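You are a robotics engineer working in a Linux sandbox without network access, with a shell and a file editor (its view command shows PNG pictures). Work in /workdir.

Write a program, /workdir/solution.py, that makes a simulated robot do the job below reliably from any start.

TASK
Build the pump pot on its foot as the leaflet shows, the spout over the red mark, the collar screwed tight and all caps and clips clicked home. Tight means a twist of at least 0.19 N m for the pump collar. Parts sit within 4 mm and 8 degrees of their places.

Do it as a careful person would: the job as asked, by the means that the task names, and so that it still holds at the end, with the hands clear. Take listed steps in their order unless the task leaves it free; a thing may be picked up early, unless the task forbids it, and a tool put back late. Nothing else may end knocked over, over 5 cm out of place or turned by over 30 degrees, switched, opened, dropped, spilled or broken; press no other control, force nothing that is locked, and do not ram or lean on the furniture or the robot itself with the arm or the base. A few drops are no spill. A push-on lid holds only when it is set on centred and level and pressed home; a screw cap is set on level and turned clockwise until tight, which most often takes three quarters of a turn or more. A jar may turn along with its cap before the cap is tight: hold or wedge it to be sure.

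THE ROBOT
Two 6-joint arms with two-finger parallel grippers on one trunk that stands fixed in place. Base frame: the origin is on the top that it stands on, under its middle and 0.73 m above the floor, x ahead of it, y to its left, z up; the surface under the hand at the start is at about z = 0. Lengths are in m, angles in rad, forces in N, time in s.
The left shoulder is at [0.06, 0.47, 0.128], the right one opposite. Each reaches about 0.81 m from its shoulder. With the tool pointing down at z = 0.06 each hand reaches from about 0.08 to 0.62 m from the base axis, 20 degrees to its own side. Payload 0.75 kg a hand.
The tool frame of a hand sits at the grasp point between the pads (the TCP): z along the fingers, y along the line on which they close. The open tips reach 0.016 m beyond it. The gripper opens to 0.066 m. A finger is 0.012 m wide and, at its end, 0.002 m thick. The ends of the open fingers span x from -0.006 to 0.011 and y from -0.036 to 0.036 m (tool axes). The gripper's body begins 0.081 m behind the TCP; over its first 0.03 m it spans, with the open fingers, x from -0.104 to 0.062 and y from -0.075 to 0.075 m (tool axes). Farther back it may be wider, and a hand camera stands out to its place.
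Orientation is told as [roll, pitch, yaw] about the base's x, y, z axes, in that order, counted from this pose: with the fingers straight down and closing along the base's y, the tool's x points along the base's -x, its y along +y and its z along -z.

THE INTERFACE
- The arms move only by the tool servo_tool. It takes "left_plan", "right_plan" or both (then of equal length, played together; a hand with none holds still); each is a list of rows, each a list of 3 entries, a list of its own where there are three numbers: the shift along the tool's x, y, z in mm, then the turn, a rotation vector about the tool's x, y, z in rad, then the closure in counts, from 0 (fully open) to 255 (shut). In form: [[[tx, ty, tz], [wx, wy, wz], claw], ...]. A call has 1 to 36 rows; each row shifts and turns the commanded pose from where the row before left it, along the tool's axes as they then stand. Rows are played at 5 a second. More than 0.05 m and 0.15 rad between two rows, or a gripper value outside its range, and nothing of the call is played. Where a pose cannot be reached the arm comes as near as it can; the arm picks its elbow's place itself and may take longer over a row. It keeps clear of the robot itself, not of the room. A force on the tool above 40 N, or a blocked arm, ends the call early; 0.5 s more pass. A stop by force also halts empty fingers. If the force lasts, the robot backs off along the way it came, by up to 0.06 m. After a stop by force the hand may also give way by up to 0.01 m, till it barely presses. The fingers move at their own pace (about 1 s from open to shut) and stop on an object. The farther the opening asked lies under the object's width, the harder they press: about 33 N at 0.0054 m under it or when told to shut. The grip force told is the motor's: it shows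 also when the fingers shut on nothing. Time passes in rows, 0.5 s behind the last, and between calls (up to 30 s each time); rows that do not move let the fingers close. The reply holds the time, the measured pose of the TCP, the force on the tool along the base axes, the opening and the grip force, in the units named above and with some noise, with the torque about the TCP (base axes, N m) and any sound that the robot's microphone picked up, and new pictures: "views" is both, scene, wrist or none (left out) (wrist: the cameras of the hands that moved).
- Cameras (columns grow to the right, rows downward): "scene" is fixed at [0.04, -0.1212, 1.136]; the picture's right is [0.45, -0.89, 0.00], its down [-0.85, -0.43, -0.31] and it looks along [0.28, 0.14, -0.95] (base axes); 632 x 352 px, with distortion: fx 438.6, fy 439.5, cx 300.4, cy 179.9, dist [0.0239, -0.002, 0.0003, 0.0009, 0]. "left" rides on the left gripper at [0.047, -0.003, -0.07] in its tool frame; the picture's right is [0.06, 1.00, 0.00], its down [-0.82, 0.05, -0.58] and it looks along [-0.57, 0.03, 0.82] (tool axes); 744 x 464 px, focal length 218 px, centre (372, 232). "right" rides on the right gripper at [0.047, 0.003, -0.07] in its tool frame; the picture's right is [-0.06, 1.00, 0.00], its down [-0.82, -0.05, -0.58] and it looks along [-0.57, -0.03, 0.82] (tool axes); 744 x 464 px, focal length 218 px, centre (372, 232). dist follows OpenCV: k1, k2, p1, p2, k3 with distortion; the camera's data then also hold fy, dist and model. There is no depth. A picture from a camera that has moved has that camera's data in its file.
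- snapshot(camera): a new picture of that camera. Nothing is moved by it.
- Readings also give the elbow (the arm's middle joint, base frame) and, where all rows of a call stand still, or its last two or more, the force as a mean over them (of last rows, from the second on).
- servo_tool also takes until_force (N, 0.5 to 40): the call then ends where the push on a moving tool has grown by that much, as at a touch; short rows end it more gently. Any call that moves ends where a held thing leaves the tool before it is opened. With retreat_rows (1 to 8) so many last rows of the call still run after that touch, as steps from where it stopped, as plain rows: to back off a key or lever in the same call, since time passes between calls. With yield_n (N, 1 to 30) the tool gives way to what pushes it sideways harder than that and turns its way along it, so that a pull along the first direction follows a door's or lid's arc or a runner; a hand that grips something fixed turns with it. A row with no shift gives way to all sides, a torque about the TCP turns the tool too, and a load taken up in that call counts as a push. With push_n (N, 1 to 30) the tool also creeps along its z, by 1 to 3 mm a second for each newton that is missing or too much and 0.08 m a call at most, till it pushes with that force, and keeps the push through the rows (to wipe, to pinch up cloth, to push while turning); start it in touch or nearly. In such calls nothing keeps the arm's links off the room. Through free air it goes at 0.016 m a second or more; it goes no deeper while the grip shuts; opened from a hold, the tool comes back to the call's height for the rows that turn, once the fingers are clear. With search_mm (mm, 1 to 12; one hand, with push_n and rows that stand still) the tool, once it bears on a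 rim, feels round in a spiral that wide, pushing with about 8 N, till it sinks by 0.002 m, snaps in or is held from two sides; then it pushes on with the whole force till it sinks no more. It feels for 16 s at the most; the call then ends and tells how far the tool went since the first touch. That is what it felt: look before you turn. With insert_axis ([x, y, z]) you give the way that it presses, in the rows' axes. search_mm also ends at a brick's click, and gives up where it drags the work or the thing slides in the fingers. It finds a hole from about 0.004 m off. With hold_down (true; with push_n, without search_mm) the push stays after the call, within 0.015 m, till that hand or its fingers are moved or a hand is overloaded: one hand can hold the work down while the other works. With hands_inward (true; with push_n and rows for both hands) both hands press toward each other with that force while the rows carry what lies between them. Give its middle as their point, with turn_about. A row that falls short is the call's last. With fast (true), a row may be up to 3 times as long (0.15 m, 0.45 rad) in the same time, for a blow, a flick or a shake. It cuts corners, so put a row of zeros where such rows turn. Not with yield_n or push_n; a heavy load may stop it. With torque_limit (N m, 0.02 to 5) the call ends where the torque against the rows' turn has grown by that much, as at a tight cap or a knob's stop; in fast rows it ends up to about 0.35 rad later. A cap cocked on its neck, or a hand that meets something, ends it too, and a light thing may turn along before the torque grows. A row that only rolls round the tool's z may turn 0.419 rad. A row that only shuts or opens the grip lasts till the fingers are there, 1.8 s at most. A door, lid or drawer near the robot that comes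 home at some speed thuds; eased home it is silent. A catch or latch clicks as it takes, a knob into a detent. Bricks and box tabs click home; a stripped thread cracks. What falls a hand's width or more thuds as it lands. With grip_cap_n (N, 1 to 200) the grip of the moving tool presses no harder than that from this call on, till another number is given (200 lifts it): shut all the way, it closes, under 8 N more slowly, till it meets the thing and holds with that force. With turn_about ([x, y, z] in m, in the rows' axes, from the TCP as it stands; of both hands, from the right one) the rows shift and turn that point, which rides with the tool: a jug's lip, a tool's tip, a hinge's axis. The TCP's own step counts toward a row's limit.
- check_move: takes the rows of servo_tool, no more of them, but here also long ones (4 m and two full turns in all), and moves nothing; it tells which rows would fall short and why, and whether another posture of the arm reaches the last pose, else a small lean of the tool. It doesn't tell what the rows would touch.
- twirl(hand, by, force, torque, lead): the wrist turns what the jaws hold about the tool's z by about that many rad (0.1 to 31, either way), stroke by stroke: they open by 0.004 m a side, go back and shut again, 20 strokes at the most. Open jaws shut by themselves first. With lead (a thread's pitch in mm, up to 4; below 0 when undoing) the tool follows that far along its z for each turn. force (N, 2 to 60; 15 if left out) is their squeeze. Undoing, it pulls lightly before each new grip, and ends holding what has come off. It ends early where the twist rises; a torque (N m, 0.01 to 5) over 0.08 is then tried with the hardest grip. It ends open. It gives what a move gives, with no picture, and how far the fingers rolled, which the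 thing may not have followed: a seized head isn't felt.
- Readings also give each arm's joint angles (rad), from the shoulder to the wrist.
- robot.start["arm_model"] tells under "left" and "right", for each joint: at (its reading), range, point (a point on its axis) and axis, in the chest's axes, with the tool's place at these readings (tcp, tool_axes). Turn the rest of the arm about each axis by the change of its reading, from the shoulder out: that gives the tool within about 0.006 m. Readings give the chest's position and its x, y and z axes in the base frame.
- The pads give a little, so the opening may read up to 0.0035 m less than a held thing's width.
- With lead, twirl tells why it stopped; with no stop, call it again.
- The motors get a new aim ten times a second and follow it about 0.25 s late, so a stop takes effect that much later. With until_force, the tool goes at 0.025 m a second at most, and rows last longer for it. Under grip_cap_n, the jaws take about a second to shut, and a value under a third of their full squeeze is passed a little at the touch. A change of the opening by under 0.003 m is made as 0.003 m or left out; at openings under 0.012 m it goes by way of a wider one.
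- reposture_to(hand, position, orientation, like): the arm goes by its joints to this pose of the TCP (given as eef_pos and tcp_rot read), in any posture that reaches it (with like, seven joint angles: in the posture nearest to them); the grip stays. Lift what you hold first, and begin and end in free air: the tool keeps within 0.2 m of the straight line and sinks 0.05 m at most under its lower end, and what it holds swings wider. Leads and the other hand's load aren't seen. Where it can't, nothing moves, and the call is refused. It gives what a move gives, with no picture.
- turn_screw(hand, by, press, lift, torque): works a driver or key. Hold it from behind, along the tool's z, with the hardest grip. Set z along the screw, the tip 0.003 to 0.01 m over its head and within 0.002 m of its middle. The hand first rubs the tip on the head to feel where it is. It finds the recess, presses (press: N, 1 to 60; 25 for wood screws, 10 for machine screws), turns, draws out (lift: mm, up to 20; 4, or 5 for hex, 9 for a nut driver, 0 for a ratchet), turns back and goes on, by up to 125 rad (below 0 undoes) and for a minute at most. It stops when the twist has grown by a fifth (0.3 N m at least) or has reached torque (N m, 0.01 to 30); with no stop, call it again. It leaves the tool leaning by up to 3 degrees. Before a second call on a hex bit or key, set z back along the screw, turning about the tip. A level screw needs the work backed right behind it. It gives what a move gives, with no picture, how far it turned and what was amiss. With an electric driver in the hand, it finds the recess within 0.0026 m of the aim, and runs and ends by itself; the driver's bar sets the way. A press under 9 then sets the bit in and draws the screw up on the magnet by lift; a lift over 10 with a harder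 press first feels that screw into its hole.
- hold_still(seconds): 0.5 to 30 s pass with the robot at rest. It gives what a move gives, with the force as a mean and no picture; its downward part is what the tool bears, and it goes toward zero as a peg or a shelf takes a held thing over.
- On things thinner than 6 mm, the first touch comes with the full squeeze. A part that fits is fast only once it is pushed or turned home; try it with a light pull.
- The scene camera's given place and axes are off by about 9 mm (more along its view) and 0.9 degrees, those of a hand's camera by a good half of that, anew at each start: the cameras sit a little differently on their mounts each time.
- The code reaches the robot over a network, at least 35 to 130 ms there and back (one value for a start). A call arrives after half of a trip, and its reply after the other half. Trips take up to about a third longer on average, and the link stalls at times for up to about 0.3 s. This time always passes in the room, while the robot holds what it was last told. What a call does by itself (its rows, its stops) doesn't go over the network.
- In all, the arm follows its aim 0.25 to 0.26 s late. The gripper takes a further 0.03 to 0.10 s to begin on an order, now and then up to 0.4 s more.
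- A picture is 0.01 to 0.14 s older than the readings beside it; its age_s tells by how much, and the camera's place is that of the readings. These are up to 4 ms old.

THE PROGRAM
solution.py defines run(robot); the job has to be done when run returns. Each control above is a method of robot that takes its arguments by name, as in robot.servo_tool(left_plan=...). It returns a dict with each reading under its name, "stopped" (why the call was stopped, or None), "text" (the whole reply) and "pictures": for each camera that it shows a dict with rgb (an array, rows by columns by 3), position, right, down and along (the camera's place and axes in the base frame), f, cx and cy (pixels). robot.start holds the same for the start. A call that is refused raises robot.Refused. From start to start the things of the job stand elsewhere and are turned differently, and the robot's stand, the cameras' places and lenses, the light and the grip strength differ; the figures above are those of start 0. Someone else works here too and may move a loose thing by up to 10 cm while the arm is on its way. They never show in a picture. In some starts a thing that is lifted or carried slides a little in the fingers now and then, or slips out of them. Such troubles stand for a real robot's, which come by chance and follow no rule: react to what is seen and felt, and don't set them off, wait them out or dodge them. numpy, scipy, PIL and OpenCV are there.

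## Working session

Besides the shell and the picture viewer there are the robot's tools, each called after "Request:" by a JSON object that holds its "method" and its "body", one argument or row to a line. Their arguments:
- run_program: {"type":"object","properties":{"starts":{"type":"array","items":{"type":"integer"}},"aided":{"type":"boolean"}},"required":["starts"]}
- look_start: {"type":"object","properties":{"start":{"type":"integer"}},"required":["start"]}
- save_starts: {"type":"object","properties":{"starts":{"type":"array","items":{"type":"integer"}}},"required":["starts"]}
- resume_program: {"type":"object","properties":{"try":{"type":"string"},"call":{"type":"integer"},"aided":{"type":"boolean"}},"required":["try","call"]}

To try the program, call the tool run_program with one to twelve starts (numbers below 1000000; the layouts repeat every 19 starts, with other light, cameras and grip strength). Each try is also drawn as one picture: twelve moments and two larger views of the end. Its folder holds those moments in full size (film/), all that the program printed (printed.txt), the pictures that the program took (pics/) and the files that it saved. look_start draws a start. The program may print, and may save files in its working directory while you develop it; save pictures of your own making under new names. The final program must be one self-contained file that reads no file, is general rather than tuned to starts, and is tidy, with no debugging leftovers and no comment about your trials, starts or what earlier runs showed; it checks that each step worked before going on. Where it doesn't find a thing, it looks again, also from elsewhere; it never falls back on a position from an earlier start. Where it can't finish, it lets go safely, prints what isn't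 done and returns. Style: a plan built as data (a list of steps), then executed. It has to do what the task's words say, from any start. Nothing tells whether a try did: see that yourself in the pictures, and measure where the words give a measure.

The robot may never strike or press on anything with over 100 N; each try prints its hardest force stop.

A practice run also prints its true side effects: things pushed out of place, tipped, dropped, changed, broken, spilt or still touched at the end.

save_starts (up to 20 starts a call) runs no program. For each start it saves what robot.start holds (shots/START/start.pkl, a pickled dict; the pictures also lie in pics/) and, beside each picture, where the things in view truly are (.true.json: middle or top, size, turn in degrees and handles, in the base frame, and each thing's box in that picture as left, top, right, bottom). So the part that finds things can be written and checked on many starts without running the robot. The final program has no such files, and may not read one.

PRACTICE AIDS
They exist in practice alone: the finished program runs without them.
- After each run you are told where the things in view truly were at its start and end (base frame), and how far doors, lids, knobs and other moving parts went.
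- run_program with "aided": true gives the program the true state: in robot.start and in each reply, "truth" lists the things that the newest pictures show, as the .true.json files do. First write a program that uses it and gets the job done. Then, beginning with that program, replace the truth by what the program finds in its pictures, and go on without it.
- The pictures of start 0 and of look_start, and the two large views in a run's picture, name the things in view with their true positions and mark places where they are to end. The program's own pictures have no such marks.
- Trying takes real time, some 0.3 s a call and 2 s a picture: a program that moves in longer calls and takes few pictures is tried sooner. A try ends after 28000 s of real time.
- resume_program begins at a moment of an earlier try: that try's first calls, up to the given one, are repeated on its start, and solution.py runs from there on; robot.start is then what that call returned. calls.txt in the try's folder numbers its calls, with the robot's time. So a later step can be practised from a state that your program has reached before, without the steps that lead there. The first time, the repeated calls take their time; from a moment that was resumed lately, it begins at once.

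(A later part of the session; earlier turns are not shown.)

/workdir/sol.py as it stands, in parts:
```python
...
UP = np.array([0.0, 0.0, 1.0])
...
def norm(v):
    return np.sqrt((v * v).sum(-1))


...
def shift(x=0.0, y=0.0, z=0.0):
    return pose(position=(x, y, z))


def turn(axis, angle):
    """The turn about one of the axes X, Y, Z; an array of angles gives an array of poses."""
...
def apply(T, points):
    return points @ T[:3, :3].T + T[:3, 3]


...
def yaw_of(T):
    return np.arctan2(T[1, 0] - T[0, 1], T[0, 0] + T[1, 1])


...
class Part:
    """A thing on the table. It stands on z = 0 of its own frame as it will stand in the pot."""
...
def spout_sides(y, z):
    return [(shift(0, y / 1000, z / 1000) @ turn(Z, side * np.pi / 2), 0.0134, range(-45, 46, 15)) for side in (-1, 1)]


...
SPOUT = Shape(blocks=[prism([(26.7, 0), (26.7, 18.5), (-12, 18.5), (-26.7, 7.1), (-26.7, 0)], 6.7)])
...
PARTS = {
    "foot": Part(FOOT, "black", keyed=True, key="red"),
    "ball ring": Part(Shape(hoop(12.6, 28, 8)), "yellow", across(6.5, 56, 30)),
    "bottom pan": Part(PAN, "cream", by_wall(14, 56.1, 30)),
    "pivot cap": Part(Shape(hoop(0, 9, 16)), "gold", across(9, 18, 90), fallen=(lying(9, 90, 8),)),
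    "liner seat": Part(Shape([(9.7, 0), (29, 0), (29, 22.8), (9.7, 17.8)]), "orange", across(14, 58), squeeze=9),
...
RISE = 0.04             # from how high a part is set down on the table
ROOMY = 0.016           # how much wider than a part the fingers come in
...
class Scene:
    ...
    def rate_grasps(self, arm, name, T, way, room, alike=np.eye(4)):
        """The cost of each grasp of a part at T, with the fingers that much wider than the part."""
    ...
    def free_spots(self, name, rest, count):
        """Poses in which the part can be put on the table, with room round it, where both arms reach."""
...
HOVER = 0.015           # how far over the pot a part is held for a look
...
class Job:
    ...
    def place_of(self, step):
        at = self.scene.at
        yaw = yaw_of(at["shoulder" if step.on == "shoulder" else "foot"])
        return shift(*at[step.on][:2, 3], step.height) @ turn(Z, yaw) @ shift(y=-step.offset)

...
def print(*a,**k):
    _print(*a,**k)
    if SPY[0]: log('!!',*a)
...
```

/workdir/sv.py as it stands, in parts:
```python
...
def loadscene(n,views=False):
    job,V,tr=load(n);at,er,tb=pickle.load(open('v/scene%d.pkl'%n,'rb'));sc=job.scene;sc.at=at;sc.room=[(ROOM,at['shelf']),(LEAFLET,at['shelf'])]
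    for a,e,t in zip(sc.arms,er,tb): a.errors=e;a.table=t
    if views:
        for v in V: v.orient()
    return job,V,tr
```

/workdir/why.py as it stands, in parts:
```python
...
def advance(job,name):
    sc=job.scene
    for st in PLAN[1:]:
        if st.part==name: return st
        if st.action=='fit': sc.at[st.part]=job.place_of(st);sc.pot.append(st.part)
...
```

```bash
cd /workdir && cat src/dbg.py m1.py mk; ./mk m1.py; cat src/s[0-9]*.py src/dbg.py > sol.py; OMP_NUM_THREADS=1 python why.py 15:spout 13:spout
```

```text
# ======== development harness
import pickle, os, time, sys, traceback
np.set_printoptions(precision=1,suppress=True,linewidth=200)
NAMES={'turntable foot':'foot','wide glass liner':'glass liner','pump bellows':'bellows','pump spring':'spring','pot shoulder':'shoulder','pouring spout':'spout','pump collar':'collar','carrying handle':'handle','handle rest':'handle holder','tube stand':'riser stand'}
class Spy:
    def __init__(s,r,n=0): LOGF[0]=open('log.txt','w');s.r=r;s.start=r.start;s.Refused=r.Refused;s.n=n;s.clock=r.start.get('clock',0);s.truth={};s.seen=set();s.note(r.start)
    def note(s,d):
        if d.get('truth'): s.seen=set()
        for t in d.get('truth') or []:
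            o=s.truth.get(NAMES.get(t['name'],t['name']))
            if o and SPY[0] and norm(np.array(o['centre'])-t['centre'])>.012 and (max(o['centre'][2],t['centre'][2])<.03 or t['name'] in('wide glass liner','pot shoulder','carrying handle','tube stand','steel jacket') and t['centre'][2]<.075) and abs(o['centre'][2]-t['centre'][2])<.003: log('MOVED',t['name'],o['centre'],t['centre'])
            s.truth[NAMES.get(t['name'],t['name'])]=t;s.seen.add(NAMES.get(t['name'],t['name']))
    def __getattr__(s,k):
        def f(**kw):
            assert s.clock<LIMIT[0],'dev time limit';assert not os.path.exists('/workdir/STOP'),'dev stop';d=getattr(s.r,k)(**kw);s.n+=1;s.clock=d.get('clock',s.clock);s.note(d)
            for l in d['text'].split('\n'):
                if not l.startswith(('left_','right_','chest','clock','left joints','right joints','taken','stops so','every row')) and l.strip(): log('  >>',l[:200])
            return d
        return f
LIMIT=[2100];SPY=[None];LOGF=[None]
def log(*a): _print('[%d %.0f]'%(SPY[0].n,SPY[0].clock) if SPY[0] else '',*a,flush=True,file=LOGF[0] or sys.stdout)
_print=print
def print(*a,**k):
    _print(*a,**k)
    if SPY[0]: log('!!',*a)
def dmm(T): x=untwist(T);return '%s° %smm'%(np.degrees(x[:3]),x[3:]*1e3)
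def nameof(shape): return next((n for n,p in PARTS.items() if p.shape is shape),'?')
def overlay(v,shape,Ts,others=(),n=300,half=None):
    P=apply(Ts[-1],shape.middle);a=P-v.T[:3,3];D=norm(a);a=a/D;r=unit(np.cross(v.T[:3,1],a));d=np.cross(a,r);half=half or min(shape.radius*1.25+.008,D*1.3)
    uu,vv=np.meshgrid(*[np.linspace(-half,half,n)]*2);m=v.project(P+uu[...,None]*r+vv[...,None]*d).astype('f')
    im=np.ascontiguousarray((255*(cv2.remap(v.rgb,m[...,0],m[...,1],cv2.INTER_CUBIC)[...,::-1]/255.)**.65).astype('uint8'))
    for T,c in zip(Ts[::-1],((0,255,0),(255,0,255))):
        Xp=v.outline(shape,T,others,max(3,half/D*v.f/14))[0]-v.T[:3,3]
        for w in (np.c_[Xp@r,Xp@d]/(Xp@a)[:,None]*D/half+1)/2*(n-1): cv2.circle(im,tuple((np.clip(w,-99,999)*16).astype(int).tolist()),13,c,-1,cv2.LINE_AA,4)
    return im
def vsave(v):
    if not hasattr(v,'tag'):
        v.tag='%04d'%SPY[0].n+'_%d'%FITS[0];cv2.imwrite('fits/v%s.png'%v.tag,v.rgb)
    return dict(tag=v.tag,f=v.f,centre=v.centre,side=v.arm.side,q=v.q,width=v.width,balls=v.balls,errors=v.arm.errors,mount=v.arm.mount,table=v.arm.table)
_match=match;FITS=[0];QUIET=[0]
def match(shape,colour,T,views,spread,frame=None,others=()):
    r=_match(shape,colour,T,views,spread,frame,others)
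    if QUIET[0] or not SPY[0]: return r
    n=nameof(shape);t=SPY[0].truth.get(n) if n in SPY[0].seen else None;FITS[0]+=1;tag='%04d_%03d_%s'%(SPY[0].n,FITS[0],n.replace(' ',''))
    F=pose(position=apply(T,shape.middle)) if frame is None else frame;who=[f.name for f in traceback.extract_stack() if f.name in('approach','take','sight','check_home','put_down','align','ease_down')][-1:]
    log('fit',*who,n,'hand' if frame is not None else '','m%.2f c%.2f n%d'%(r.match,r.colour,r.count),'moved',dmm(inv(F)@r.T@inv(T)@F),'mid',apply(r.T,shape.middle)*1e3,'tilt %.1f'%np.degrees(tilt_of(r.T)),*(['true',np.array(t['centre'])*1e3,t['tilt'],t['yaw']] if t else []))
    os.makedirs('fits',exist_ok=True)
    for k,v in enumerate(views[-1:]):
        im=overlay(v,shape,[r.T],others);cv2.putText(im,tag+' %.2f'%r.quality,(2,12),0,.42,(0,0,255));cv2.imwrite('fits/%s.jpg'%tag,im)
    pickle.dump((n,T,[vsave(v) for v in views],spread,frame,[(nameof(s),a) for s,a in others],r.T,t),open('fits/%s.pkl'%tag,'wb'))
    return r
def hush(cls,name):
    f=getattr(cls,name)
    def g(*a,**k):
        QUIET[0]+=1
        try: return f(*a,**k)
        finally: QUIET[0]-=1
    setattr(cls,name,g)
hush(Eyes,'survey');hush(Eyes,'review');hush(Eyes,'find_again')
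def trace(cls,name,show=lambda *a,**k:''):
    f=getattr(cls,name)
    def g(*a,**k):
        r=f(*a,**k)
        if SPY[0]: log(name,show(r,*a,**k))
        return r
    setattr(cls,name,g)
trace(Scene,'next_move',lambda r,s,n,*a,**k:'%s %s w%.0f cost %.1f pitch %.0f stop %s'%(n,r[0].arm.side,r[0].width*1e3,r[0].cost,np.degrees(np.pi-tilt_of(r[0].grasp)),None if r[1] is None else r[1][:2,3]*1e3))
trace(Eyes,'find',lambda r,s,n,*a,**k:'%s m%.2f c%.2f %s tilt %.0f %s'%(n,r.match,r.colour,apply(r.T,PARTS[n].shape.middle)*1e3,np.degrees(tilt_of(r.T)),SPY[0].truth.get(n,{}).get('centre','')))
trace(Eyes,'review',lambda r,s,*a:s.scene.doubts or '')
trace(Arm,'jaws',lambda r,s,*a,**k:'%s %.1f'%(s.side,s.width*1e3))
trace(Arm,'settle',lambda r,s,T,point=PAD,*a,**k:str((apply(s.tool(),point)-apply(T,point))*1e3)+' %.1f°'%np.degrees(norm(untwist(inv(T)@s.tool())[:3])))
_play=Arm.play;WATCH=[None]
def play(s,aims,*a,**k):
    r=_play(s,aims,*a,**k)
    if WATCH[0]: G,g=WATCH[0];log('   at',(apply(s.tool(),g)-apply(G,g))*1e3,'%.1f°'%np.degrees(norm(untwist(inv(G)@s.tool())[:3])),'F',s.force,'w%.1f'%(s.width*1e3))
    return r
Arm.play=play
_lower=Job.lower
def lower(s,arm,T,point,force,*a,**k):
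    WATCH[0]=(T,point)
    try: r=_lower(s,arm,T,point,force,*a,**k)
    finally: WATCH[0]=None
    log('lower',force,(apply(arm.tool(),point)-apply(T,point))*1e3,'F',arm.force);return r
Job.lower=lower
_check=Job.check_home
def check_home(s,step,arm):
    try: _check(s,step,arm)
    except Trouble as e:
        t=SPY[0].truth.get(step.part);G=s.place_of(step);m=apply(G,PARTS[step.part].shape.middle)
        if t and abs(t['centre'][2]-m[2])<.004 and norm(np.array(t['centre'])-m)<.015:
            print('FALSE ALARM',e);s.scene.at[step.part]=G;s.scene.doubts.discard(step.part)
        else: raise
Job.check_home=check_home
def save(job,tag):
    sc=job.scene;S=dict(n=SPY[0].n,at=sc.at,pot=sc.pot,doubts=sc.doubts,held={a.side:v for a,v in sc.held.items()},arms=[{k:v for k,v in a.__dict__.items() if k!='robot'} for a in sc.arms])
    pickle.dump(S,open('ck_%s.pkl'%tag,'wb'));log('== checkpoint',tag,*(['TRUE',*[np.array(SPY[0].truth[n]['centre'])*1e3 for n in sc.pot[-1:] if n in SPY[0].truth]]))
def restore(robot,path):
    S=pickle.load(open(path,'rb'));SPY[0]=Spy(robot,S['n']);job=Job.__new__(Job);arms=[]
    for d in S['arms']: a=Arm.__new__(Arm);a.__dict__.update(d);a.robot=SPY[0];arms.append(a)
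    sc=job.scene=Scene(arms);job.eyes=Eyes(sc);job.failures=0;sc.at,sc.pot,sc.doubts=S['at'],S['pot'],S['doubts'];sc.room=[(ROOM,sc.at['shelf']),(LEAFLET,sc.at['shelf'])]
    sc.held={a:S['held'][a.side] for a in arms if a.side in S['held']};return job
def devrun(robot,ck=None,first=0,last=99):
    if ck: job=restore(robot,ck)
    else: SPY[0]=Spy(robot);job=Job(SPY[0])
    try:
        for k,step in list(enumerate(PLAN))[first:last+1]:
            log('=====',k,step.action,step.part)
            if not job.carry_out(step): print('GAVE UP',k,step.action,step.part);break
            save(job,k)
        else: print('BUILT')
        job.finish()
    except Exception: log(traceback.format_exc());raise


def run(robot):
    devrun(robot)
#!/bin/bash
# ./mk main.py : development build
cd /workdir; cat src/s[0-9]*.py src/dbg.py $1 > solution.py; python -c "import ast;ast.parse(open('solution.py').read())"
15 spout [ 129.5 -365.5    7.1] z [-0.9, -0.43, -0.01] yaw 25.0 shelf [529.2 -46.9] foot [271.6 -47.8] 90.0
    left ik [0 0 0] 0 []
    right ik [48 55 49] 47 [(np.float64(3.5), 'table', 38), (np.float64(3.3), 'table', -45), (np.float64(3.0), 'table', -52), (np.float64(2.9), 'baseR', -38), (np.float64(2.7), 'baseR', 29)]
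  goal
    left ik [40 36 39] 36 [(np.float64(-2.9), 'spout', 29), (np.float64(-4.0), 'shoulder', -29), (np.float64(-4.6), 'shoulder', -14), (np.float64(-5.5), 'shoulder', 59), (np.float64(-5.5), 'shelf', -38)]
    right ik [58 50 57] 50 [(np.float64(4.1), 'spout', 0), (np.float64(2.8), 'shoulder', -14), (np.float64(2.1), 'shoulder', 0), (np.float64(2.0), 'shoulder', 0), (np.float64(1.7), 'shoulder', 0)]
13 spout [ 188.8 -437.8    7. ] z [-0.22, 0.97, -0.01] yaw -77.0 shelf [524.2 -36.3] foot [251.3 -60.5] -68.0
    left ik [0 0 0] 0 []
    right ik [45 48 46] 45 [(np.float64(4.9), 'table', 14), (np.float64(3.8), 'table', 29), (np.float64(3.4), 'table', 38), (np.float64(0.9), 'baseR', 0), (np.float64(0.4), 'table', 45)]
  goal
    left ik [33 32 32] 32 [(np.float64(-4.6), 'shoulder', -14), (np.float64(-6.8), 'shoulder', 52), (np.float64(-8.0), 'steel jacket', 0), (np.float64(-8.7), 'shoulder', 0), (np.float64(-9.0), 'shoulder', -52)]
    right ik [63 54 64] 53 [(np.float64(4.1), 'spout', 45), (np.float64(4.1), 'spout', 0), (np.float64(4.1), 'spout', -45), (np.float64(3.5), 'shoulder', 29), (np.float64(3.5), 'shoulder', -29)]
```

```bash
cd /workdir && cat > t17.py <<'E'
from sv import *
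from why import advance
import sol
for n in map(int,sys.argv[1:]):
    job,V,tr=loadscene(n,True);sc=job.scene;name='spout';st=advance(job,name);G=job.place_of(st)
    out=[]
    for y,z in ((10,15.5),(10,13),(8,15.5),(6,15.5),(6,13),(4,14),(2,13),(-4,12)):
        PARTS['spout']=Part(SPOUT,'black',spout_sides(y,z),spins=1,keyed=True)
        r=[]
        for arm in sc.arms:
            c=sc.rate_grasps(arm,name,G,UP*(st.entry+HOVER),.008)[:,0]
            up=min(sc.rate_grasps(arm,name,T,UP*RISE,ROOMY).min() for T in [shift(.3,-.2)@turn(Z,0)])
            r.append('%s%s'%(arm.side[0],[(int(np.degrees(PARTS['spout'].slants[k]).round()),round(float(c[k]),1)) for k in np.argsort(c)[:2] if np.isfinite(c[k])]))
        out.append('%s:%s'%((y,z),' '.join(r)))
    print(n,'yaw %.0f'%np.degrees(yaw_of(G)),'\n   '+'\n   '.join(out))
E
OMP_NUM_THREADS=1 python t17.py 15 13; cat sv.py; cat src/s6_survey.py
```

```text
15 yaw 90 
   (10, 15.5):l[] r[(0, 1.4), (0, 1.9)]
   (10, 13):l[] r[(0, 1.8), (0, 2.2)]
   (8, 15.5):l[] r[(0, 1.4), (0, 1.6)]
   (6, 15.5):l[] r[(0, 1.5), (0, 1.5)]
   (6, 13):l[] r[(0, 1.9), (0, 1.9)]
   (4, 14):l[] r[(0, 1.7), (0, 1.7)]
   (2, 13):l[] r[(0, 2.0), (-15, 2.0)]
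   (-4, 12):l[] r[(-15, 1.1), (15, 2.0)]
13 yaw -68 
   (10, 15.5):l[] r[(0, 0.9), (-15, 0.9)]
   (10, 13):l[] r[(0, 1.4), (0, 1.5)]
   (8, 15.5):l[] r[(0, 0.9), (0, 0.9)]
   (6, 15.5):l[] r[(0, 0.8), (0, 0.9)]
   (6, 13):l[] r[(-15, 1.2), (0, 1.2)]
   (4, 14):l[] r[(0, 1.0), (-15, 1.0)]
   (2, 13):l[] r[(-15, 1.2), (0, 1.2)]
   (-4, 12):l[] r[(-30, 1.0), (0, 1.1)]
from sol import *
import glob
class R0:
    def __init__(s,n): s.start=pickle.load(open('shots/%d/start.pkl'%n,'rb'))
def load(n,skip=2):
    S=pickle.load(open(glob.glob('runs/02[78]_start%d/survey.pkl'%n)[0],'rb'));job=Job(R0(n));V=[]
    for d in S['V'][skip:]:
        arm=job.scene.arms[d['side']=='right'];o=job.scene.other(arm);arm.q=d['q'];arm.width=d['width'];o.q=o.home if arm.side=='right' or True else o.q
        balls=[np.column_stack(one.balls(one.q, hand_balls(one.width))) for one in (arm, o)]
        V.append(View(dict(rgb=d['rgb'],f=d['f'],cx=d['centre'][0]+.5,cy=d['centre'][1]+.5),arm,np.vstack([balls[0][:4],balls[1]])))
    for a in job.scene.arms: a.q=a.home.copy();a.aim=a.q.copy()
    return job,V,S['truth']
def sheet(ims,c,f='v/a.png'):
    ims=list(ims)
    while len(ims)%c: ims.append(np.zeros_like(ims[0]))
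    cv2.imwrite(f,np.vstack([np.hstack(ims[i:i+c]) for i in range(0,len(ims),c)]))
def loadscene(n,views=False):
    job,V,tr=load(n);at,er,tb=pickle.load(open('v/scene%d.pkl'%n,'rb'));sc=job.scene;sc.at=at;sc.room=[(ROOM,at['shelf']),(LEAFLET,at['shelf'])]
    for a,e,t in zip(sc.arms,er,tb): a.errors=e;a.table=t
    if views:
        for v in V: v.orient()
    return job,V,tr


# ---------------------------------------------------------------- finding things, and calibrating by them

CELL = 0.004
GRID = np.dstack(np.meshgrid(np.arange(-0.06, 0.8, CELL), np.arange(-0.74, 0.74, CELL), indexing="ij"))
TABLE = (GRID[..., 0] > 0) & (GRID[..., 0] < 0.64) & (abs(GRID[..., 1]) < 0.7)
COLOURS = {     # ranges of hue, saturation and brightness, all against the table's colour
    "yellow": ((-88, -74), (0.22, 1.8), (-1.2, 0.9)),
    "gold": ((-84, -64), (0.25, 1.8), (-1.6, 0.9)),
    "orange": ((-27, -11), (0.55, 1.5), (-1.7, 0.5)),
    "red": ((-11, 7), (0.4, 1.5), (-1.7, 0.5)),
    "blue": ((145, 168), (0.33, 1.1), (-1.3, 0.7)),
    "tan": ((-60, -40), (0.17, 0.4), (-0.8, 0.8)),
    "wood": ((-68, -48), (0.28, 0.9), (-1.2, 0.6)),
    "cream": ((-70, 25), (0.035, 0.19), (-0.8, 0.9)),
    "white": ((-999, 999), (-0.1, 0.1), (0.2, 1.3)),
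    "grey": ((-999, 999), (-0.12, 0.12), (-1.2, 1.3)),
    "bright": ((-999, 999), (-0.15, 0.15), (0.08, 1.5)),
    "black": ((-999, 999), (-0.14, 0.14), (-2.4, -0.35)),
    "metal": ((-999, 999), (-0.17, 0.17), (-1.2, 1.3)),
}
ON_TABLE = np.array([0.01, 0.01, 0.08, 0.004, 0.004, 0.0004])       # how far a thing may be off: turns and shifts
ASLANT = np.array([0.06, 0.06, 0.06, 0.003, 0.003, 0.004])
ON_POT = np.array([0.015, 0.015, 0.04, 0.0015, 0.0015, 0.001])
PERCHED = np.array([0.1, 0.1, 0.05, 0.002, 0.002, 0.005])
IN_HAND = np.array([0.03, 0.04, 0.02, 0.001, 0.0006, 0.001])
SLID = np.array([0.06, 0.25, 0.05, 0.003, 0.0008, 0.004])
SWUNG = np.array([0.003, 0.04, 0.003, 0.0012, 0.0003, 0.0012])
ARM_ERRORS = np.r_[np.full(6, 0.03), np.full(2, 0.006), np.full(3, 0.004), np.full(3, 0.01), np.full(3, 0.005)]


def shades_of(view):
    """Hue, saturation and brightness of each pixel, against those of the table nearby."""
    if view.shades is None:
        logs = np.log((view.rgb + np.float32(10)) / (view.arm.table + 10).astype(np.float32))
        warm, cool, bright = logs[..., 0] - logs[..., 1], logs[..., 2] - logs[..., 1], logs.mean(-1)
        plain = view.free * (np.hypot(warm, cool) < 0.045) * (abs(bright) < 0.55)
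        light, weight = (cv2.blur(cv2.blur(a.astype(np.float32), (75, 75)), (75, 75)) for a in (bright * plain, plain))
        view.shades = np.dstack([np.degrees(np.arctan2(cool, warm)), np.hypot(warm, cool),
                                 bright - light / (weight + 0.03)]).astype(np.float16)
    return view.shades


def likeness(shades, colour):
    """How well each pixel has that colour, from 0 to 1."""
    low, high = np.array(COLOURS[colour], np.float32).T
    squares = ((2 * shades.astype(np.float32) - low - high) / (high - low)) ** 2
    return 1 / (1 + np.square(np.square(squares)) @ np.ones(3, np.float32))


def table_colour(views):
    spots = np.c_[RANDOM.uniform((0.1, -0.35), (0.5, 0.35), (2000, 2)), np.zeros(2000)]
    pixels = [view.project(spots) for view in views]
    return np.median(np.vstack([view.sample(view.rgb, uv)[view.sees(uv)] for view, uv in zip(views, pixels)]), 0)


def evidence(view, colour):
    """A picture that is bright where a thing of that colour may be. Metal shows by its edges and glints."""
    image = likeness(shades_of(view), colour)
    if colour == "metal":
        grey = cv2.GaussianBlur(np.log(view.rgb[..., 1] + np.float32(20)), (0, 0), 0.8)
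        slope = np.hypot(*np.gradient(grey))
        image = cv2.GaussianBlur(image * np.clip(slope / 0.06 - 0.15, 0, 1), (0, 0), 1.2)
    return image


def probes(shape, rest, colour):
    """Points on top of a shape that lies in that pose, and points just beside it."""
    above = apply(inv(rest), UP / 2)
    on = shape.edges(above, shape.radius / 10)[0] if colour == "metal" else shape.wire(shape.radius / 10)
    on = RANDOM.permutation(on[~shape.hides(above, on + 0.002 * unit(above))])
    off = RANDOM.uniform(shape.low - 0.015, shape.high + 0.015, (5000, 3))
    off = apply(rest, off[abs(shape.distance(off) - 0.012) < 0.004])
    off = off[(off[:, 2] > 0) & ~shape.hides(above * 10, apply(inv(rest), off * [1, 1, 0]))]
    return apply(rest, on[:80]), off[:80]


def score_maps(views, colour, patterns):
    """For each pattern of probes, at each cell of the grid: how much more evidence there is on them than off."""
    images = [np.dstack([evidence(view, colour) * view.free, view.free]).astype(np.float32) for view in views]
    layers = {}

    def layer(k):
        total = np.zeros(GRID.shape, np.float32)
        plane = np.array([[0, CELL, GRID[0, 0, 0]], [CELL, 0, GRID[0, 0, 1]], [0, 0, k * CELL], [0, 0, 1]])
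        for view, image in zip(views, images):
            lens = np.array([[view.f, 0, view.centre[0]], [0, view.f, view.centre[1]], [0, 0, 1]])
            H = lens @ inv(view.T)[:3] @ plane
            depth = H[2, 0] * np.arange(GRID.shape[1]) + H[2, 1] * np.arange(len(GRID))[:, None] + H[2, 2]
            weight = (depth > 0.03) / (1 + (depth / 0.4) ** 2)
            total += cv2.warpPerspective(image, H, GRID.shape[1::-1], flags=cv2.WARP_INVERSE_MAP) * weight[..., None]
        return total[..., 0] / (total[..., 1] + 0.15)

    def mean_at(points):
        total = 0
        for i, j, k in np.rint(points / CELL).astype(int):
            layers[k] = layers[k] if k in layers else layer(k)
            total = total + np.roll(layers[k], (-i, -j), (0, 1))
        return total / len(points)

    return np.array([mean_at(on) - mean_at(off) for on, off in patterns])


def best_views(views, shape, T, count=4):
    """The pictures that show most of a shape at T."""
    points = apply(T, shape.points)
    worth = [view.sees(view.project(points)).mean() ** 2 / (0.1 + norm(view.T[:3, 3] - points.mean(0))) for view in views]
    return [views[k] for k in np.argsort(worth)[::-1][:count] if worth[k] > 0.1]


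def match(shape, colour, T, views, spread, frame=None, others=()):
    """Fits a shape, and tells also how much of what shows of it has the colour."""
    found, shares = fit(shape, T, views, spread, frame, others), [np.zeros(15)]
    for view in views:
        _, uv, normals, _ = view.outline(shape, found.T, others)
        if len(uv):
            inside = uv[:, None] + normals[:, None] * np.array([[-2.5], [-1], [0.5]])
            shares.append(likeness(view.pick(shades_of(view), inside), colour).max(1))
    found.colour = np.concatenate(shares).mean()
    return found


def search(part, rests, views, region, riders):
    """The best fit of a part that lies in one of these poses on a cell of the region, under its riders."""
    spins = [turn(Z, np.arange(24 if tilt_of(rest) > 0.1 or part.spins < 3 else 1) * np.pi / 12) for rest in rests]
    poses, scores = [spun @ rest for rest, turns in zip(rests, spins) for spun in turns], 0
    for colour in (part.colour,) + part.cues:
        patterns = [probes(part.shape, rest, colour) for rest in rests]
        scores += region * score_maps(views, colour, [(apply(spun, on), apply(spun, off))
                                                      for (on, off), turns in zip(patterns, spins) for spun in turns])
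    best, worth, top, play = Fit(shift()), 0, scores.max(), 0.003 + 0.08 * part.shape.radius
    for attempt in range(30):
        if not scores.max() > 0.45 * top > 0 or attempt > 5 and best.quality > 0.45:
            break
        k, i, j = np.unravel_index(scores.argmax(), scores.shape)
        T = shift(*GRID[i, j]) @ poses[k]
        found = match(part.shape, part.colour, T, best_views(views, part.shape, T), [0.01, 0.01, 0.13, play, play, 0.0005],
                      others=[(shape, T @ at) for shape, at in riders])
        if found.quality * scores.max() ** 0.5 > worth:
            best, worth = found, found.quality * scores.max() ** 0.5
        alike = [norm(untwist(inv(poses[k]) @ other)[:3]) < 0.3 for other in poses]
        scores[np.array(alike)[:, None, None] & (norm(GRID - GRID[i, j]) < 2.5 * play)] = 0
    return best


def right_way_round(part, T, views, others=()):
    """The pose of a part that looks much the same when it is turned, or lies at a slant on something else."""
    views, middle = best_views(views, part.shape, T, 6), shift(*part.shape.middle)
    if part.key:
        key, body = Shape(blocks=[block * 1000 for block in part.shape.blocks]), Shape(part.shape.profile * 1000)
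        fits = [match(key, part.key, T @ spun, views, [1e-4, 1e-4, 0.1, 3e-4, 3e-4, 3e-4], T, [(body, T), *others])
                for spun in turn(Z, np.arange(24) * np.pi / 12)]
    elif part.keyed:
        halves = [np.eye(4)] + [middle @ turn(axis, np.pi) @ inv(middle) for axis in (X, Y, Z)]
        fits = [match(part.shape, part.colour, T @ half, views, ON_TABLE, others=others) for half in halves]
    else:
        fits = [match(part.shape, part.colour, T, views, spread, others=others) for spread in (ON_TABLE, ASLANT)]
        fits[1].match *= 0.88
    return max(fits, key=lambda found: found.quality).T


def groove_offset(view, T):
    """How far the grooves of a jacket at T lie above its middle, by a picture from the side; a list of one, or none."""
    eye, length = apply(inv(T), view.T[:3, 3]), PARTS["steel jacket"].shape.high[2]
    angles = np.arctan2(eye[1], eye[0]) + np.linspace(-0.7, 0.7, 60)[:, None]
    zs = np.arange(-0.006, length + 0.006, 0.00025)
    uv = view.project(apply(T, np.dstack(np.broadcast_arrays(0.054 * np.cos(angles), 0.054 * np.sin(angles), zs))))
    lines = np.log(view.sample(view.rgb, uv)[view.sees(uv).all(1)] + np.float32(30))
    if len(lines) < 15 or abs(eye[2] - length / 2) > 0.7 * norm(eye[:2]):
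        return []
    change = norm(np.gradient(lines, axis=1)).mean(0)

    def peak(values, near, floor):
        values = values * (abs(zs - near) < 0.0045)
        return np.average(zs, weights=np.maximum(values - floor * values.max(), 1e-12))

    grooves = peak(np.convolve(change, np.ones(57), "same"), length / 2, 0.93)
    return [grooves - (peak(change, 0, 0.6) + peak(change, length, 0.6)) / 2]


def finger_sightings(arm, views):
    """Places an arm's camera by the fingers that it sees; gives where points of them show."""
    in_tool = [copy(view) for view in views]
    for view in in_tool:
        view.T, view.own, view.free = arm.lens(), [], np.ones_like(view.free)
    view = in_tool[0]
    T = fit(fingertips(view.width), np.eye(4), in_tool, [0.015] * 3 + [0.005] * 3, arm.lens()).T
    arm.errors[11:] = untwist(inv(arm.mount) @ inv(T) @ arm.lens())
    points = np.array([(x, side * (view.width / 2 + y), z)
                       for side in (-1, 1) for x, y, z in ((0.003, 0, 0.016), (0, 0.012, -0.03))])
    return [(view, None, point, view.project(apply(T, point))) for point in points]


def rough_sightings(name, views):
    """Where a thing of a rare colour shows in each picture, while the pictures do not yet agree."""
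    part = PARTS[name]
    pattern = [probes(part.shape, shift(), part.colour)]
    maps = np.array([score_maps([view], part.colour, pattern)[0] for view in views]) * TABLE
    votes = sum(cv2.dilate(cv2.blur(scores, (3, 3)), np.ones((15, 15), np.uint8)) for scores in maps)
    spot = GRID.reshape(-1, 2)[cv2.blur(votes, (15, 15)).argmax()]
    maps = (maps * (norm(GRID - spot) < 0.05)).reshape(len(views), -1)
    return [(view, name, np.r_[spot, part.shape.middle[2]],
             view.project(np.r_[GRID.reshape(-1, 2)[scores.argmax()], part.shape.middle[2]]))
            for view, scores in zip(views, maps) if scores.max() > 0.6 * maps.max()]


def calibrate(arms, sightings, blur):
    """Finds the errors of the arms, and the places of things, that explain where the things show in the pictures.

    A sighting is (view, name, point, pixel); the point of a fingertip, which has no name, is in the tool's frame.
    """
    names = sorted({name for _, name, _, _ in sightings if name})
    groups = []
    for arm in arms:
        own = [(view.q, names.index(name) if name else -1, point, (pixel - view.centre) / view.f)
               for view, name, point, pixel in sightings if view.arm is arm]
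        groups.append([np.array(column) for column in zip(*own)])

    def misses(x):
        moves = np.pad(x[34:].reshape(-1, 2), ((0, 1), (0, 1)))
        found = []
        for arm, errors, (qs, which, points, rays) in zip(arms, x[:34].reshape(2, 17), groups):
            cameras = np.where((which < 0)[:, None, None], np.eye(4), arm.tool(qs, errors)) @ arm.lens(errors)
            local = ((points + moves[which] - cameras[:, :3, 3])[:, None] @ cameras[:, :3, :3])[:, 0]
            miss = (local[:, :2] / local[:, 2:] - rays) / (blur / np.maximum(local[:, 2:], 0.15))
            found.append((miss / (1 + (miss ** 2).sum(1, keepdims=True) / 4) ** 0.4).ravel())
        return np.concatenate(found + [x[:34] / np.tile(ARM_ERRORS, 2)])

    x = least_squares(misses, np.r_[arms[0].errors, arms[1].errors, np.zeros(2 * len(names))], x_scale=0.01,
                      max_nfev=30).x
    arms[0].errors, arms[1].errors = x[:34].reshape(2, 17)
    moves = dict(zip(names, x[34:].reshape(-1, 2)))
    return {name: point[:2] + moves[name] for _, name, point, _ in sightings if name}


SURVEY = np.array([[0.4, 0.2, 1.2, 0.5, 1.6, 1.5], [0.1, 0.0, 1.5, 0.6, 1.6, 1.4], [0.0, -0.7, 2.1, 0.4, 1.4, 2.2],
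                   [1.1, 0.1, 1.5, -0.6, 1.5, 1.6], [1.2, 0.4, 1.0, 0.4, 1.8, 1.2], [1.5, 0.6, 0.8, -0.7, 1.7, -1.1],
                   [0.7, -0.1, 1.5, -0.4, 1.9, -1.7], [0.5, -0.6, 2.2, -0.6, 1.6, -1.6],
                   [0.1, -0.2, 1.7, -0.3, 1.6, -1.5]])      # postures from which an arm sees its side of the table
LANDMARKS = ("neck seal", "liner seat", "trim band", "press cap", "ball ring")
ROUND = LANDMARKS + ("pivot cap", "foot", "push plate", "bottom pan", "shoulder", "bellows", "collar")
THINGS = ROUND + ("handle holder", "glass liner", "steel jacket", "riser stand", "riser tube", "spout", "spring")
AREA = Shape([(0, 0), (110, 0), (110, 100), (0, 100)])      # where a thing is looked for that has been moved
SURE = 0.33     # the least quality of a fit that counts as having found a thing


class Eyes:
    """Takes the pictures, and keeps the scene up to date by them."""

    def __init__(self, scene):
        self.scene = scene

    def look(self, arm):
        picture = arm.play([arm.aim], views="wrist")["pictures"][arm.side]
        other = self.scene.other(arm)
        balls = [np.column_stack(one.balls(one.q, hand_balls(one.width))) for one in (arm, other)]
        return View(picture, arm, np.vstack([balls[0][:4], balls[1]]) + [0, 0, 0, 0.003])

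    def look_round(self, arms, stray=0.0):
        views = []
        for arm in arms:
            self.scene.park(self.scene.other(arm))
            for q in SURVEY + RANDOM.uniform(-stray, stray, SURVEY.shape):
                if self.scene.clearance(arm, q[None], self.scene.load(arm)) > 0.01:
                    self.scene.go(arm, q)
                    views.append(self.look(arm))
            self.scene.park(arm)
            views.append(self.look(arm))
        return views

    def look_at(self, shape, T, taken=(), but=(), slants=(0, 1.1), square_to=UP * 0):
        """A close picture of a shape at T, from another side than those taken already.

        The slants are the least and the most angle from straight above; it may be asked to look square to an axis.
        """
        scene, target, choices = self.scene, apply(T, shape.middle), []
        things = [(other, inv(at) @ T) for other, at in scene.things(but) + scene.room[1:]
                  if norm(apply(at, other.middle) - target) < other.radius + 0.12]
        heading, slant, roll = RANDOM.uniform((0, slants[0], 0), (2 * np.pi, slants[1], 2 * np.pi), (3000, 3)).T
        tools = shift(*target) @ turn(Z, heading) @ turn(Y, np.pi - slant) @ turn(Z, roll)
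        tools = np.array([tool @ shift(0.03, 0, -shape.radius - RANDOM.uniform(0.06, 0.2)) for tool in tools])
        for arm in [arm for arm in scene.arms if arm not in scene.held]:
            qs = arm.joints(tools[abs(unit((tools @ arm.lens())[:, :3, 3] - target) @ square_to) < 0.3][:600])
            qs = qs[(qs[:, 4] > 0.4) & (qs[:, 2] > 0.6)]
            for q in qs[scene.clearance(arm, qs, scene.load(arm)) > 0.029][:40] if len(qs) else []:
                eye = (arm.tool(q) @ arm.lens())[:3, 3]
                local = apply(inv(T), eye)
                points = shape.edges(local, shape.radius / 4)[0]
                hidden = np.any([other.hides(apply(into, local), apply(into, points + unit(local - points) * 0.002))
                                 for other, into in things] + [np.zeros(len(points))], 0)
                fresh = min([norm(unit(eye - target) - unit(view.T[:3, 3] - target)) for view in taken] + [0.9])
                choices.append(((1 - hidden.mean()) * (0.2 + fresh) / norm(eye - target) - 0.15 * norm(q - arm.q), arm, q))
        for _, arm, q in sorted(choices, key=lambda choice: -choice[0])[:3]:
            with suppress(NoWay):
                scene.go(arm, q)
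                return self.look(arm)
        raise NoWay("no camera gets a view of that place")

    def locate(self, name, views, spread, colour=None):
        """Measures a thing where it is thought to be."""
        scene, part = self.scene, PARTS[name]
        held = [(PARTS[other].shape, arm.tool() @ inv(grasp)) for arm, (other, grasp) in scene.held.items()]
        return match(part.shape, colour or part.colour, scene.at[name], views, spread,
                     others=scene.things([name, *scene.doubts]) + held)

    def tell_ends(self, name):
        """Finds out which end of the jacket is its top: the one that its grooves lie nearer to."""
        scene, shape, views, offsets = self.scene, PARTS[name].shape, [], []
        while len(views) < 6 and (len(offsets) < 2 or abs(np.sum(offsets)) < 0.0014):
            views.append(self.look_at(shape, scene.at[name], views, [name], (0, 1.5), scene.at[name][:3, 2]))
            found = self.locate(name, views[-1:], ON_TABLE)
            if found.quality < 0.7 * SURE and not offsets:
                scene.doubts.add(name)
                raise Trouble(f"the {name} is not where it was")
            offsets += np.clip(groove_offset(views[-1].without(views[-1].own), found.T), -0.0012, 0.0012).tolist()
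        log('grooves', np.array(offsets) * 1e3)  # DEV
        if np.sum(offsets) < 0:
            scene.at[name] = scene.at[name] @ end_for_end(shape.high[2] * 1000)[0]

    def measure_hold(self, view):
        """Measures how the part sits in the hand, which it may have slid in; gives how well the edges match."""
        name, grasp = self.scene.held[view.arm]
        pad = view.tool @ shift(*PAD)

        def swung(angle, spread=SLID):
            T = pad @ turn(Y, angle) @ inv(grasp @ shift(*PAD))
            return match(PARTS[name].shape, PARTS[name].colour, T, [view], spread, pad, self.scene.things())

        firm, slid = swung(0, IN_HAND), swung(0)
        if slid.quality < 0.45:
            slid = max(slid, *map(swung, (-0.6, -0.4, -0.2, 0.2, 0.4, 0.6)), key=lambda found: found.quality)
        found = slid if slid.quality > 1.15 * firm.quality else firm
        if found.match > 0.25:
            self.scene.held[view.arm] = name, inv(found.T) @ view.tool
        return found.match

    def measure_swing(self, arm, on):
        """Has the other hand measure the held part against the pot, from the side that its own camera does not show."""
        scene, watcher = self.scene, self.scene.other(arm)
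        name, grasp = scene.held[arm]
        part, T = PARTS[name], arm.tool() @ inv(grasp)
        views = [self.look(watcher)] if abs(watcher.q - watcher.home)[:3].max() > 0.1 else []
        for attempt in range(2):
            if attempt or not views:
                views.append(self.look_at(PARTS[on].shape, scene.at[on], views, [on], (0.8, 1.5), T[:3, 0]))
            view, pot = views[-1], self.locate(on, views[-1:], ON_POT)
            view.T = shift(*(scene.at[on] - pot.T)[:3, 3]) @ view.T
            found = match(part.shape, part.colour, T, [view], SWUNG, arm.tool() @ shift(*PAD), scene.things())
            if min(pot.quality, found.quality) > SURE and found.count > 60:
                scene.held[arm] = name, inv(found.T) @ arm.tool()
                return

    def measure_seat(self, name, goal, highest, views):
        """Measures a part that has been let go: at its goal, or caught anywhere up to that far above it."""
        part = PARTS[name]

        def tried(T, spread=PERCHED):
            self.scene.at[name] = T
            found = self.locate(name, views, spread, "grey" if part.colour == "white" else None)    # in the shade
            found.match *= found.count / (found.count + 15) * (1 if spread is ON_POT else 0.83)
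            return found

        fits = [tried(goal, ON_POT), tried(goal)]
        if fits[0].quality < 0.6:
            lean = turn(X, min(0.013 / part.shape.high[0], 0.45))
            fits += [tried(shift(z=height) @ goal) for height in np.arange(0.008, highest + 0.006, 0.008)]
            fits += [tried(shift(z=highest - 0.01) @ goal @ spun @ lean) for spun in turn(Z, np.arange(8) * np.pi / 4)]
        found = max(fits, key=lambda found: found.quality)
        self.scene.at[name] = found.T
        return found

    def review(self, view, but):
        """Doubts the things on the table that ought to show well in a picture and do not."""
        scene = self.scene
        for name in set(THINGS) - {but, *scene.pot} - scene.doubts & set(scene.at):
            shape, T = PARTS[name].shape, scene.at[name]
            if norm(T[:3, 3] - view.T[:3, 3]) < 0.5 and view.sees(view.project(apply(T, shape.points))).mean() > 0.5:
                found = self.locate(name, [view], ON_TABLE)
                if found.count > 50 and found.quality < 0.85 * SURE:
                    scene.doubts.add(name)

    def find(self, name, views, region, rests=None, along=()):
        """Searches a region for a thing and those that go along with it, in the pictures less what else is known."""
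        scene, part = self.scene, PARTS[name]
        others = scene.things([name, *along, *scene.doubts])
        known = [thing for thing in scene.fixtures() if thing[0] not in (ROOM, UNSEEN)] + others
        riders = [(PARTS[one].shape, inv(scene.at[name]) @ scene.at[one]) for one in along if one != name]
        cells = np.c_[GRID[region], np.full(region.sum(), 0.01)]
        region = region.copy()
        region[region] = np.min([shape.distance(apply(inv(T), cells))
                                 for shape, T in scene.fixtures() if shape is not UNSEEN], 0) > 0.01
        found = search(part, rests or part.rests, [view.without(known + view.own) for view in views], region, riders)
        if found.quality > SURE and (part.keyed or tilt_of(found.T) > 0.1):
            found.T = right_way_round(part, found.T, views, others)
        return found

    def calibrate_by(self, sightings, blurs, views):
        for blur in blurs:
            places = calibrate(self.scene.arms, sightings, blur)
        for view in views:
            view.orient()
        for name, place in places.items():
            self.scene.at[name] = pose(turn(Z, yaw_of(self.scene.at.get(name, shift())))[:3, :3], np.r_[place, 0])

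    def sightings(self, names, views, play):
        """Where each of these upright things shows in each picture."""
        found = []
        for name in names:
            shape, T = PARTS[name].shape, self.scene.at[name]
            for view in best_views(views, shape, T, 12):
                seen = self.locate(name, [view], [1e-3] * 3 + [play] * 3)
                if seen.match > 0.4 and seen.colour > 0.4 and norm(view.T[:3, 3] - T[:3, 3]) < 0.55:
                    found.append((view, name, apply(T, np.r_[0, 0, shape.middle[2]]),
                                  view.project(apply(seen.T, np.r_[0, 0, shape.middle[2]]))))
        return found

    def survey(self, views):
        """Calibrates the arms by the pictures and finds the things in them."""
        scene, fingers = self.scene, []
        for arm in scene.arms:
            own = [view for view in views if view.arm is arm]
            fingers += finger_sightings(arm, own[:6])
            for view in own:
                view.orient()
            arm.table = table_colour(own)
        bare = [view.without(view.own) for view in views]
        self.calibrate_by(fingers + sum((rough_sightings(name, bare) for name in LANDMARKS), []), (0.01, 0.003), views)
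        for play in (0.006, 0.002):
            self.calibrate_by(fingers + self.sightings(LANDMARKS, views, play), (play / 2, play / 4), views)
        shelf = self.find("shelf", views, TABLE & (GRID[..., 0] > 0.45) & (abs(GRID[..., 1]) < 0.3))
        if shelf.quality < 0.15:
            raise Trouble("the shelf with the leaflet is not to be seen")
        scene.at["shelf"], scene.room = shelf.T, [(ROOM, shelf.T), (LEAFLET, shelf.T)]
        for name in THINGS:
            found = self.find(name, views, TABLE)
            self.note(name, found.T)
            if found.quality < SURE:
                scene.doubts.add(name)
            if name == ROUND[-1]:
                sightings = self.sightings([one for one in ROUND if one not in scene.doubts], views, 0.002)
                self.calibrate_by(fingers + sightings, (0.001, 0.0005), views)

    def note(self, name, T):
        self.scene.at[name] = T
        self.scene.doubts.discard(name)
        if name == "handle holder" and "handle" not in self.scene.pot:
            self.note("handle", T @ shift(z=0.007))

    def find_again(self, name):
        """Looks for a thing round where it was, then over the whole table; tells whether it is found."""
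        scene, views = self.scene, []
        if name not in scene.doubts:
            return True
        for arm in scene.held:
            scene.park(arm)
        if name in scene.pot:       # the pot is known by its widest part
            marker = [one for one in ("foot", "bottom pan", "trim band") if one in scene.pot][-1]
            along, rests = scene.pot, [shift(z=scene.at[marker][2, 3])]
        elif name == "handle" and norm((scene.at[name] - scene.at["handle holder"])[:3, 3]) < 0.015:
            marker, along, rests = "handle holder", [name], None
        else:
            marker, along, rests = name, [], PARTS[name].rests + PARTS[name].fallen
        last = scene.at[marker]
        for reach in (0.14, np.inf):
            if reach < 1:
                for _ in range(3):
                    views.append(self.look_at(AREA, shift(*last[:2, 3]), views, along, (0, 0.6)))
            else:
                views += self.look_round([arm for arm in scene.arms if arm not in scene.held], 0.15)
            found = self.locate(marker, views[:3], ON_TABLE)
            if found.quality < 1.4 * SURE:
                found = self.find(marker, views, TABLE & (norm(GRID - last[:2, 3]) < reach), rests, along)
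            if found.quality > SURE:
                break
        else:
            return False
        scene.doubts.discard(name)
        if name in scene.pot:
            scene.move_pot(shift(*(found.T - last)[:2, 3]))
            for one in {"foot", "shoulder"} & set(scene.pot) if norm((found.T - last)[:2, 3]) > 0.005 else ():
                scene.at[one] = right_way_round(PARTS[one], scene.at[one], views, scene.things([one]))
        else:
            self.note(marker, found.T)
        return True
```

```bash
cd /workdir && cat > t18.py <<'E'
from sv import *
from why import advance
for n in map(int,sys.argv[1:]):
    job,V,tr=loadscene(n,True);sc=job.scene;name='spout';st=advance(job,name);G=job.place_of(st);part=PARTS[name]
    first={a:sc.rate_grasps(a,name,sc.at[name],UP*part.rise,ROOMY) for a in sc.arms}
    for a in sc.arms: print(a.side,'first',[(k,round(part.widths[k]*1e3),int(np.degrees(part.slants[k])),round(float(c),1)) for k,c in enumerate(first[a][:,0]) if np.isfinite(c)])
    last={a:sc.rate_grasps(a,name,G,UP*.0245,.008)+part.weak for a in sc.arms}
    for a in sc.arms: print(a.side,'last',[(k,round(part.widths[k]*1e3),int(np.degrees(part.slants[k])),round(float(c),1)) for k,c in enumerate(last[a][:,0]) if np.isfinite(c)])
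    for ri,rest in enumerate(part.rests):
        ok=[0,0,0]
        spots=sc.free_spots(name,rest,60)
        for spot in spots:
            there={a:sc.rate_grasps(a,name,spot,UP*RISE,ROOMY) for a in sc.arms}
            a1=min((first[a]+there[a]).min() for a in sc.arms);a2=min((last[a]+there[a]).min() for a in sc.arms)
            ok[0]+=np.isfinite(a1);ok[1]+=np.isfinite(a2);ok[2]+=np.isfinite(a1+a2)
        print('rest',ri,len(spots),ok)
E
OMP_NUM_THREADS=1 python t18.py 15 13
```

```text
left first []
right first []
left last []
right last [(3, 13, 0, 1.4), (10, 13, 0, 1.9)]
rest 0 60 [np.int64(0), np.int64(25), np.int64(0)]
rest 1 60 [np.int64(0), np.int64(0), np.int64(0)]
rest 2 60 [np.int64(0), np.int64(0), np.int64(0)]
left first []
right first [(81, 18, 29, 0.9), (82, 18, 38, 1.0), (83, 18, 45, 2.1)]
left last []
right last [(3, 13, 0, 0.9), (4, 13, 14, 1.1), (5, 13, 29, 1.4), (6, 13, 45, 1.9), (7, 13, -45, 1.9), (8, 13, -29, 1.3), (9, 13, -14, 0.9), (10, 13, 0, 1.2)]
rest 0 60 [np.int64(0), np.int64(31), np.int64(0)]
rest 1 60 [np.int64(0), np.int64(0), np.int64(0)]
rest 2 60 [np.int64(8), np.int64(0), np.int64(0)]
```

```bash
cd /workdir && cat m_body.py; ls runs/033*; head -c 2500 runs/033*/printed.txt; cat > t19.py <<'E'
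from sv import *
for n in range(19):
    job,V,tr=loadscene(n);sc=job.scene
    r=[]
    for name,T in sc.at.items():
        if PARTS[name].pinches:
            m=apply(T,PARTS[name].shape.middle)
            d=min(norm((m-a.shoulder)[:2]) for a in sc.arms)
            if d<.2: r.append('%s %.0f'%(name,d*1e3))
    print(n,r)
E
OMP_NUM_THREADS=1 python t19.py
```

```text
def run(robot):
    LOGF[0]=open('log.txt','w');out=[]
    arms=[Arm(robot,s) for s in('left','right')];sc=Scene(arms);sc.room=[];rng=np.random.default_rng(int(os.getcwd().split('start')[-1]))
    while len(out)<500:
        a=arms[rng.integers(2)];h=rng.uniform(-1.9,1.9);r=rng.uniform(.1,.3)
        T=shift(*(a.shoulder*[1,1,0]+[r*np.cos(h),r*np.sin(h),rng.uniform(.02,.25) if rng.uniform()<.5 else .02]))@turn(Z,rng.uniform(0,6.3))@turn(Y,np.pi-rng.uniform(0,1.))@turn(Z,rng.uniform(0,6.3))
        q=a.joints(T)
        if np.isnan(q).any(): continue
        g=sc.clearance(a,q[None],hand_balls(.02),[],False,.06)[0]
        if not -.01<g: continue
        mid=a.joints(shift(z=.1)@T)
        if np.isnan(mid).any() or abs(mid-q).max()>1: continue
        qs=np.vstack([np.linspace(a.q,mid,20),np.linspace(mid,q,5)[1:]]);P=a.links(qs)[2];mv=[untwist(inv(x)@y) for x,y in zip(P,P[1:])]
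        try: t=robot.check_move(**{a.side+'_plan':[[(m[3:]*1e3).tolist(),m[:3].tolist(),180] for m in mv]})['text']
        except robot.Refused as e: t='refused '+str(e)
        out.append((a.side,q,mid,g,t))
    pickle.dump(out,open('body.pkl','wb'))
runs/033_start1:
body.pkl
calls.txt
film
film.png
log.txt
pics
printed.txt
solution.py

runs/033_start2:
body.pkl
calls.txt
film
film.png
log.txt
pics
printed.txt
solution.py

runs/033_start3:
body.pkl
calls.txt
film
film.png
log.txt
pics
printed.txt
solution.py
==> runs/033_start1/printed.txt <==

==> runs/033_start2/printed.txt <==

==> runs/033_start3/printed.txt <==
0 ['trim band 161', 'ball ring 160']
1 ['trim band 166', 'bottom pan 182', 'shoulder 198']
2 ['trim band 195', 'push plate 196']
3 []
4 ['bottom pan 190']
5 ['trim band 175', 'bottom pan 192']
6 []
7 ['trim band 179']
8 ['trim band 198']
9 ['trim band 185', 'pivot cap 193', 'bellows 156']
10 ['neck seal 142', 'pivot cap 198']
11 ['trim band 188', 'bellows 175']
12 ['bellows 193']
13 ['spout 133']
14 []
15 ['bellows 176', 'spout 126']
16 ['trim band 142']
17 ['pivot cap 166', 'collar 140']
18 ['trim band 173', 'shoulder 191', 'bellows 158']
```

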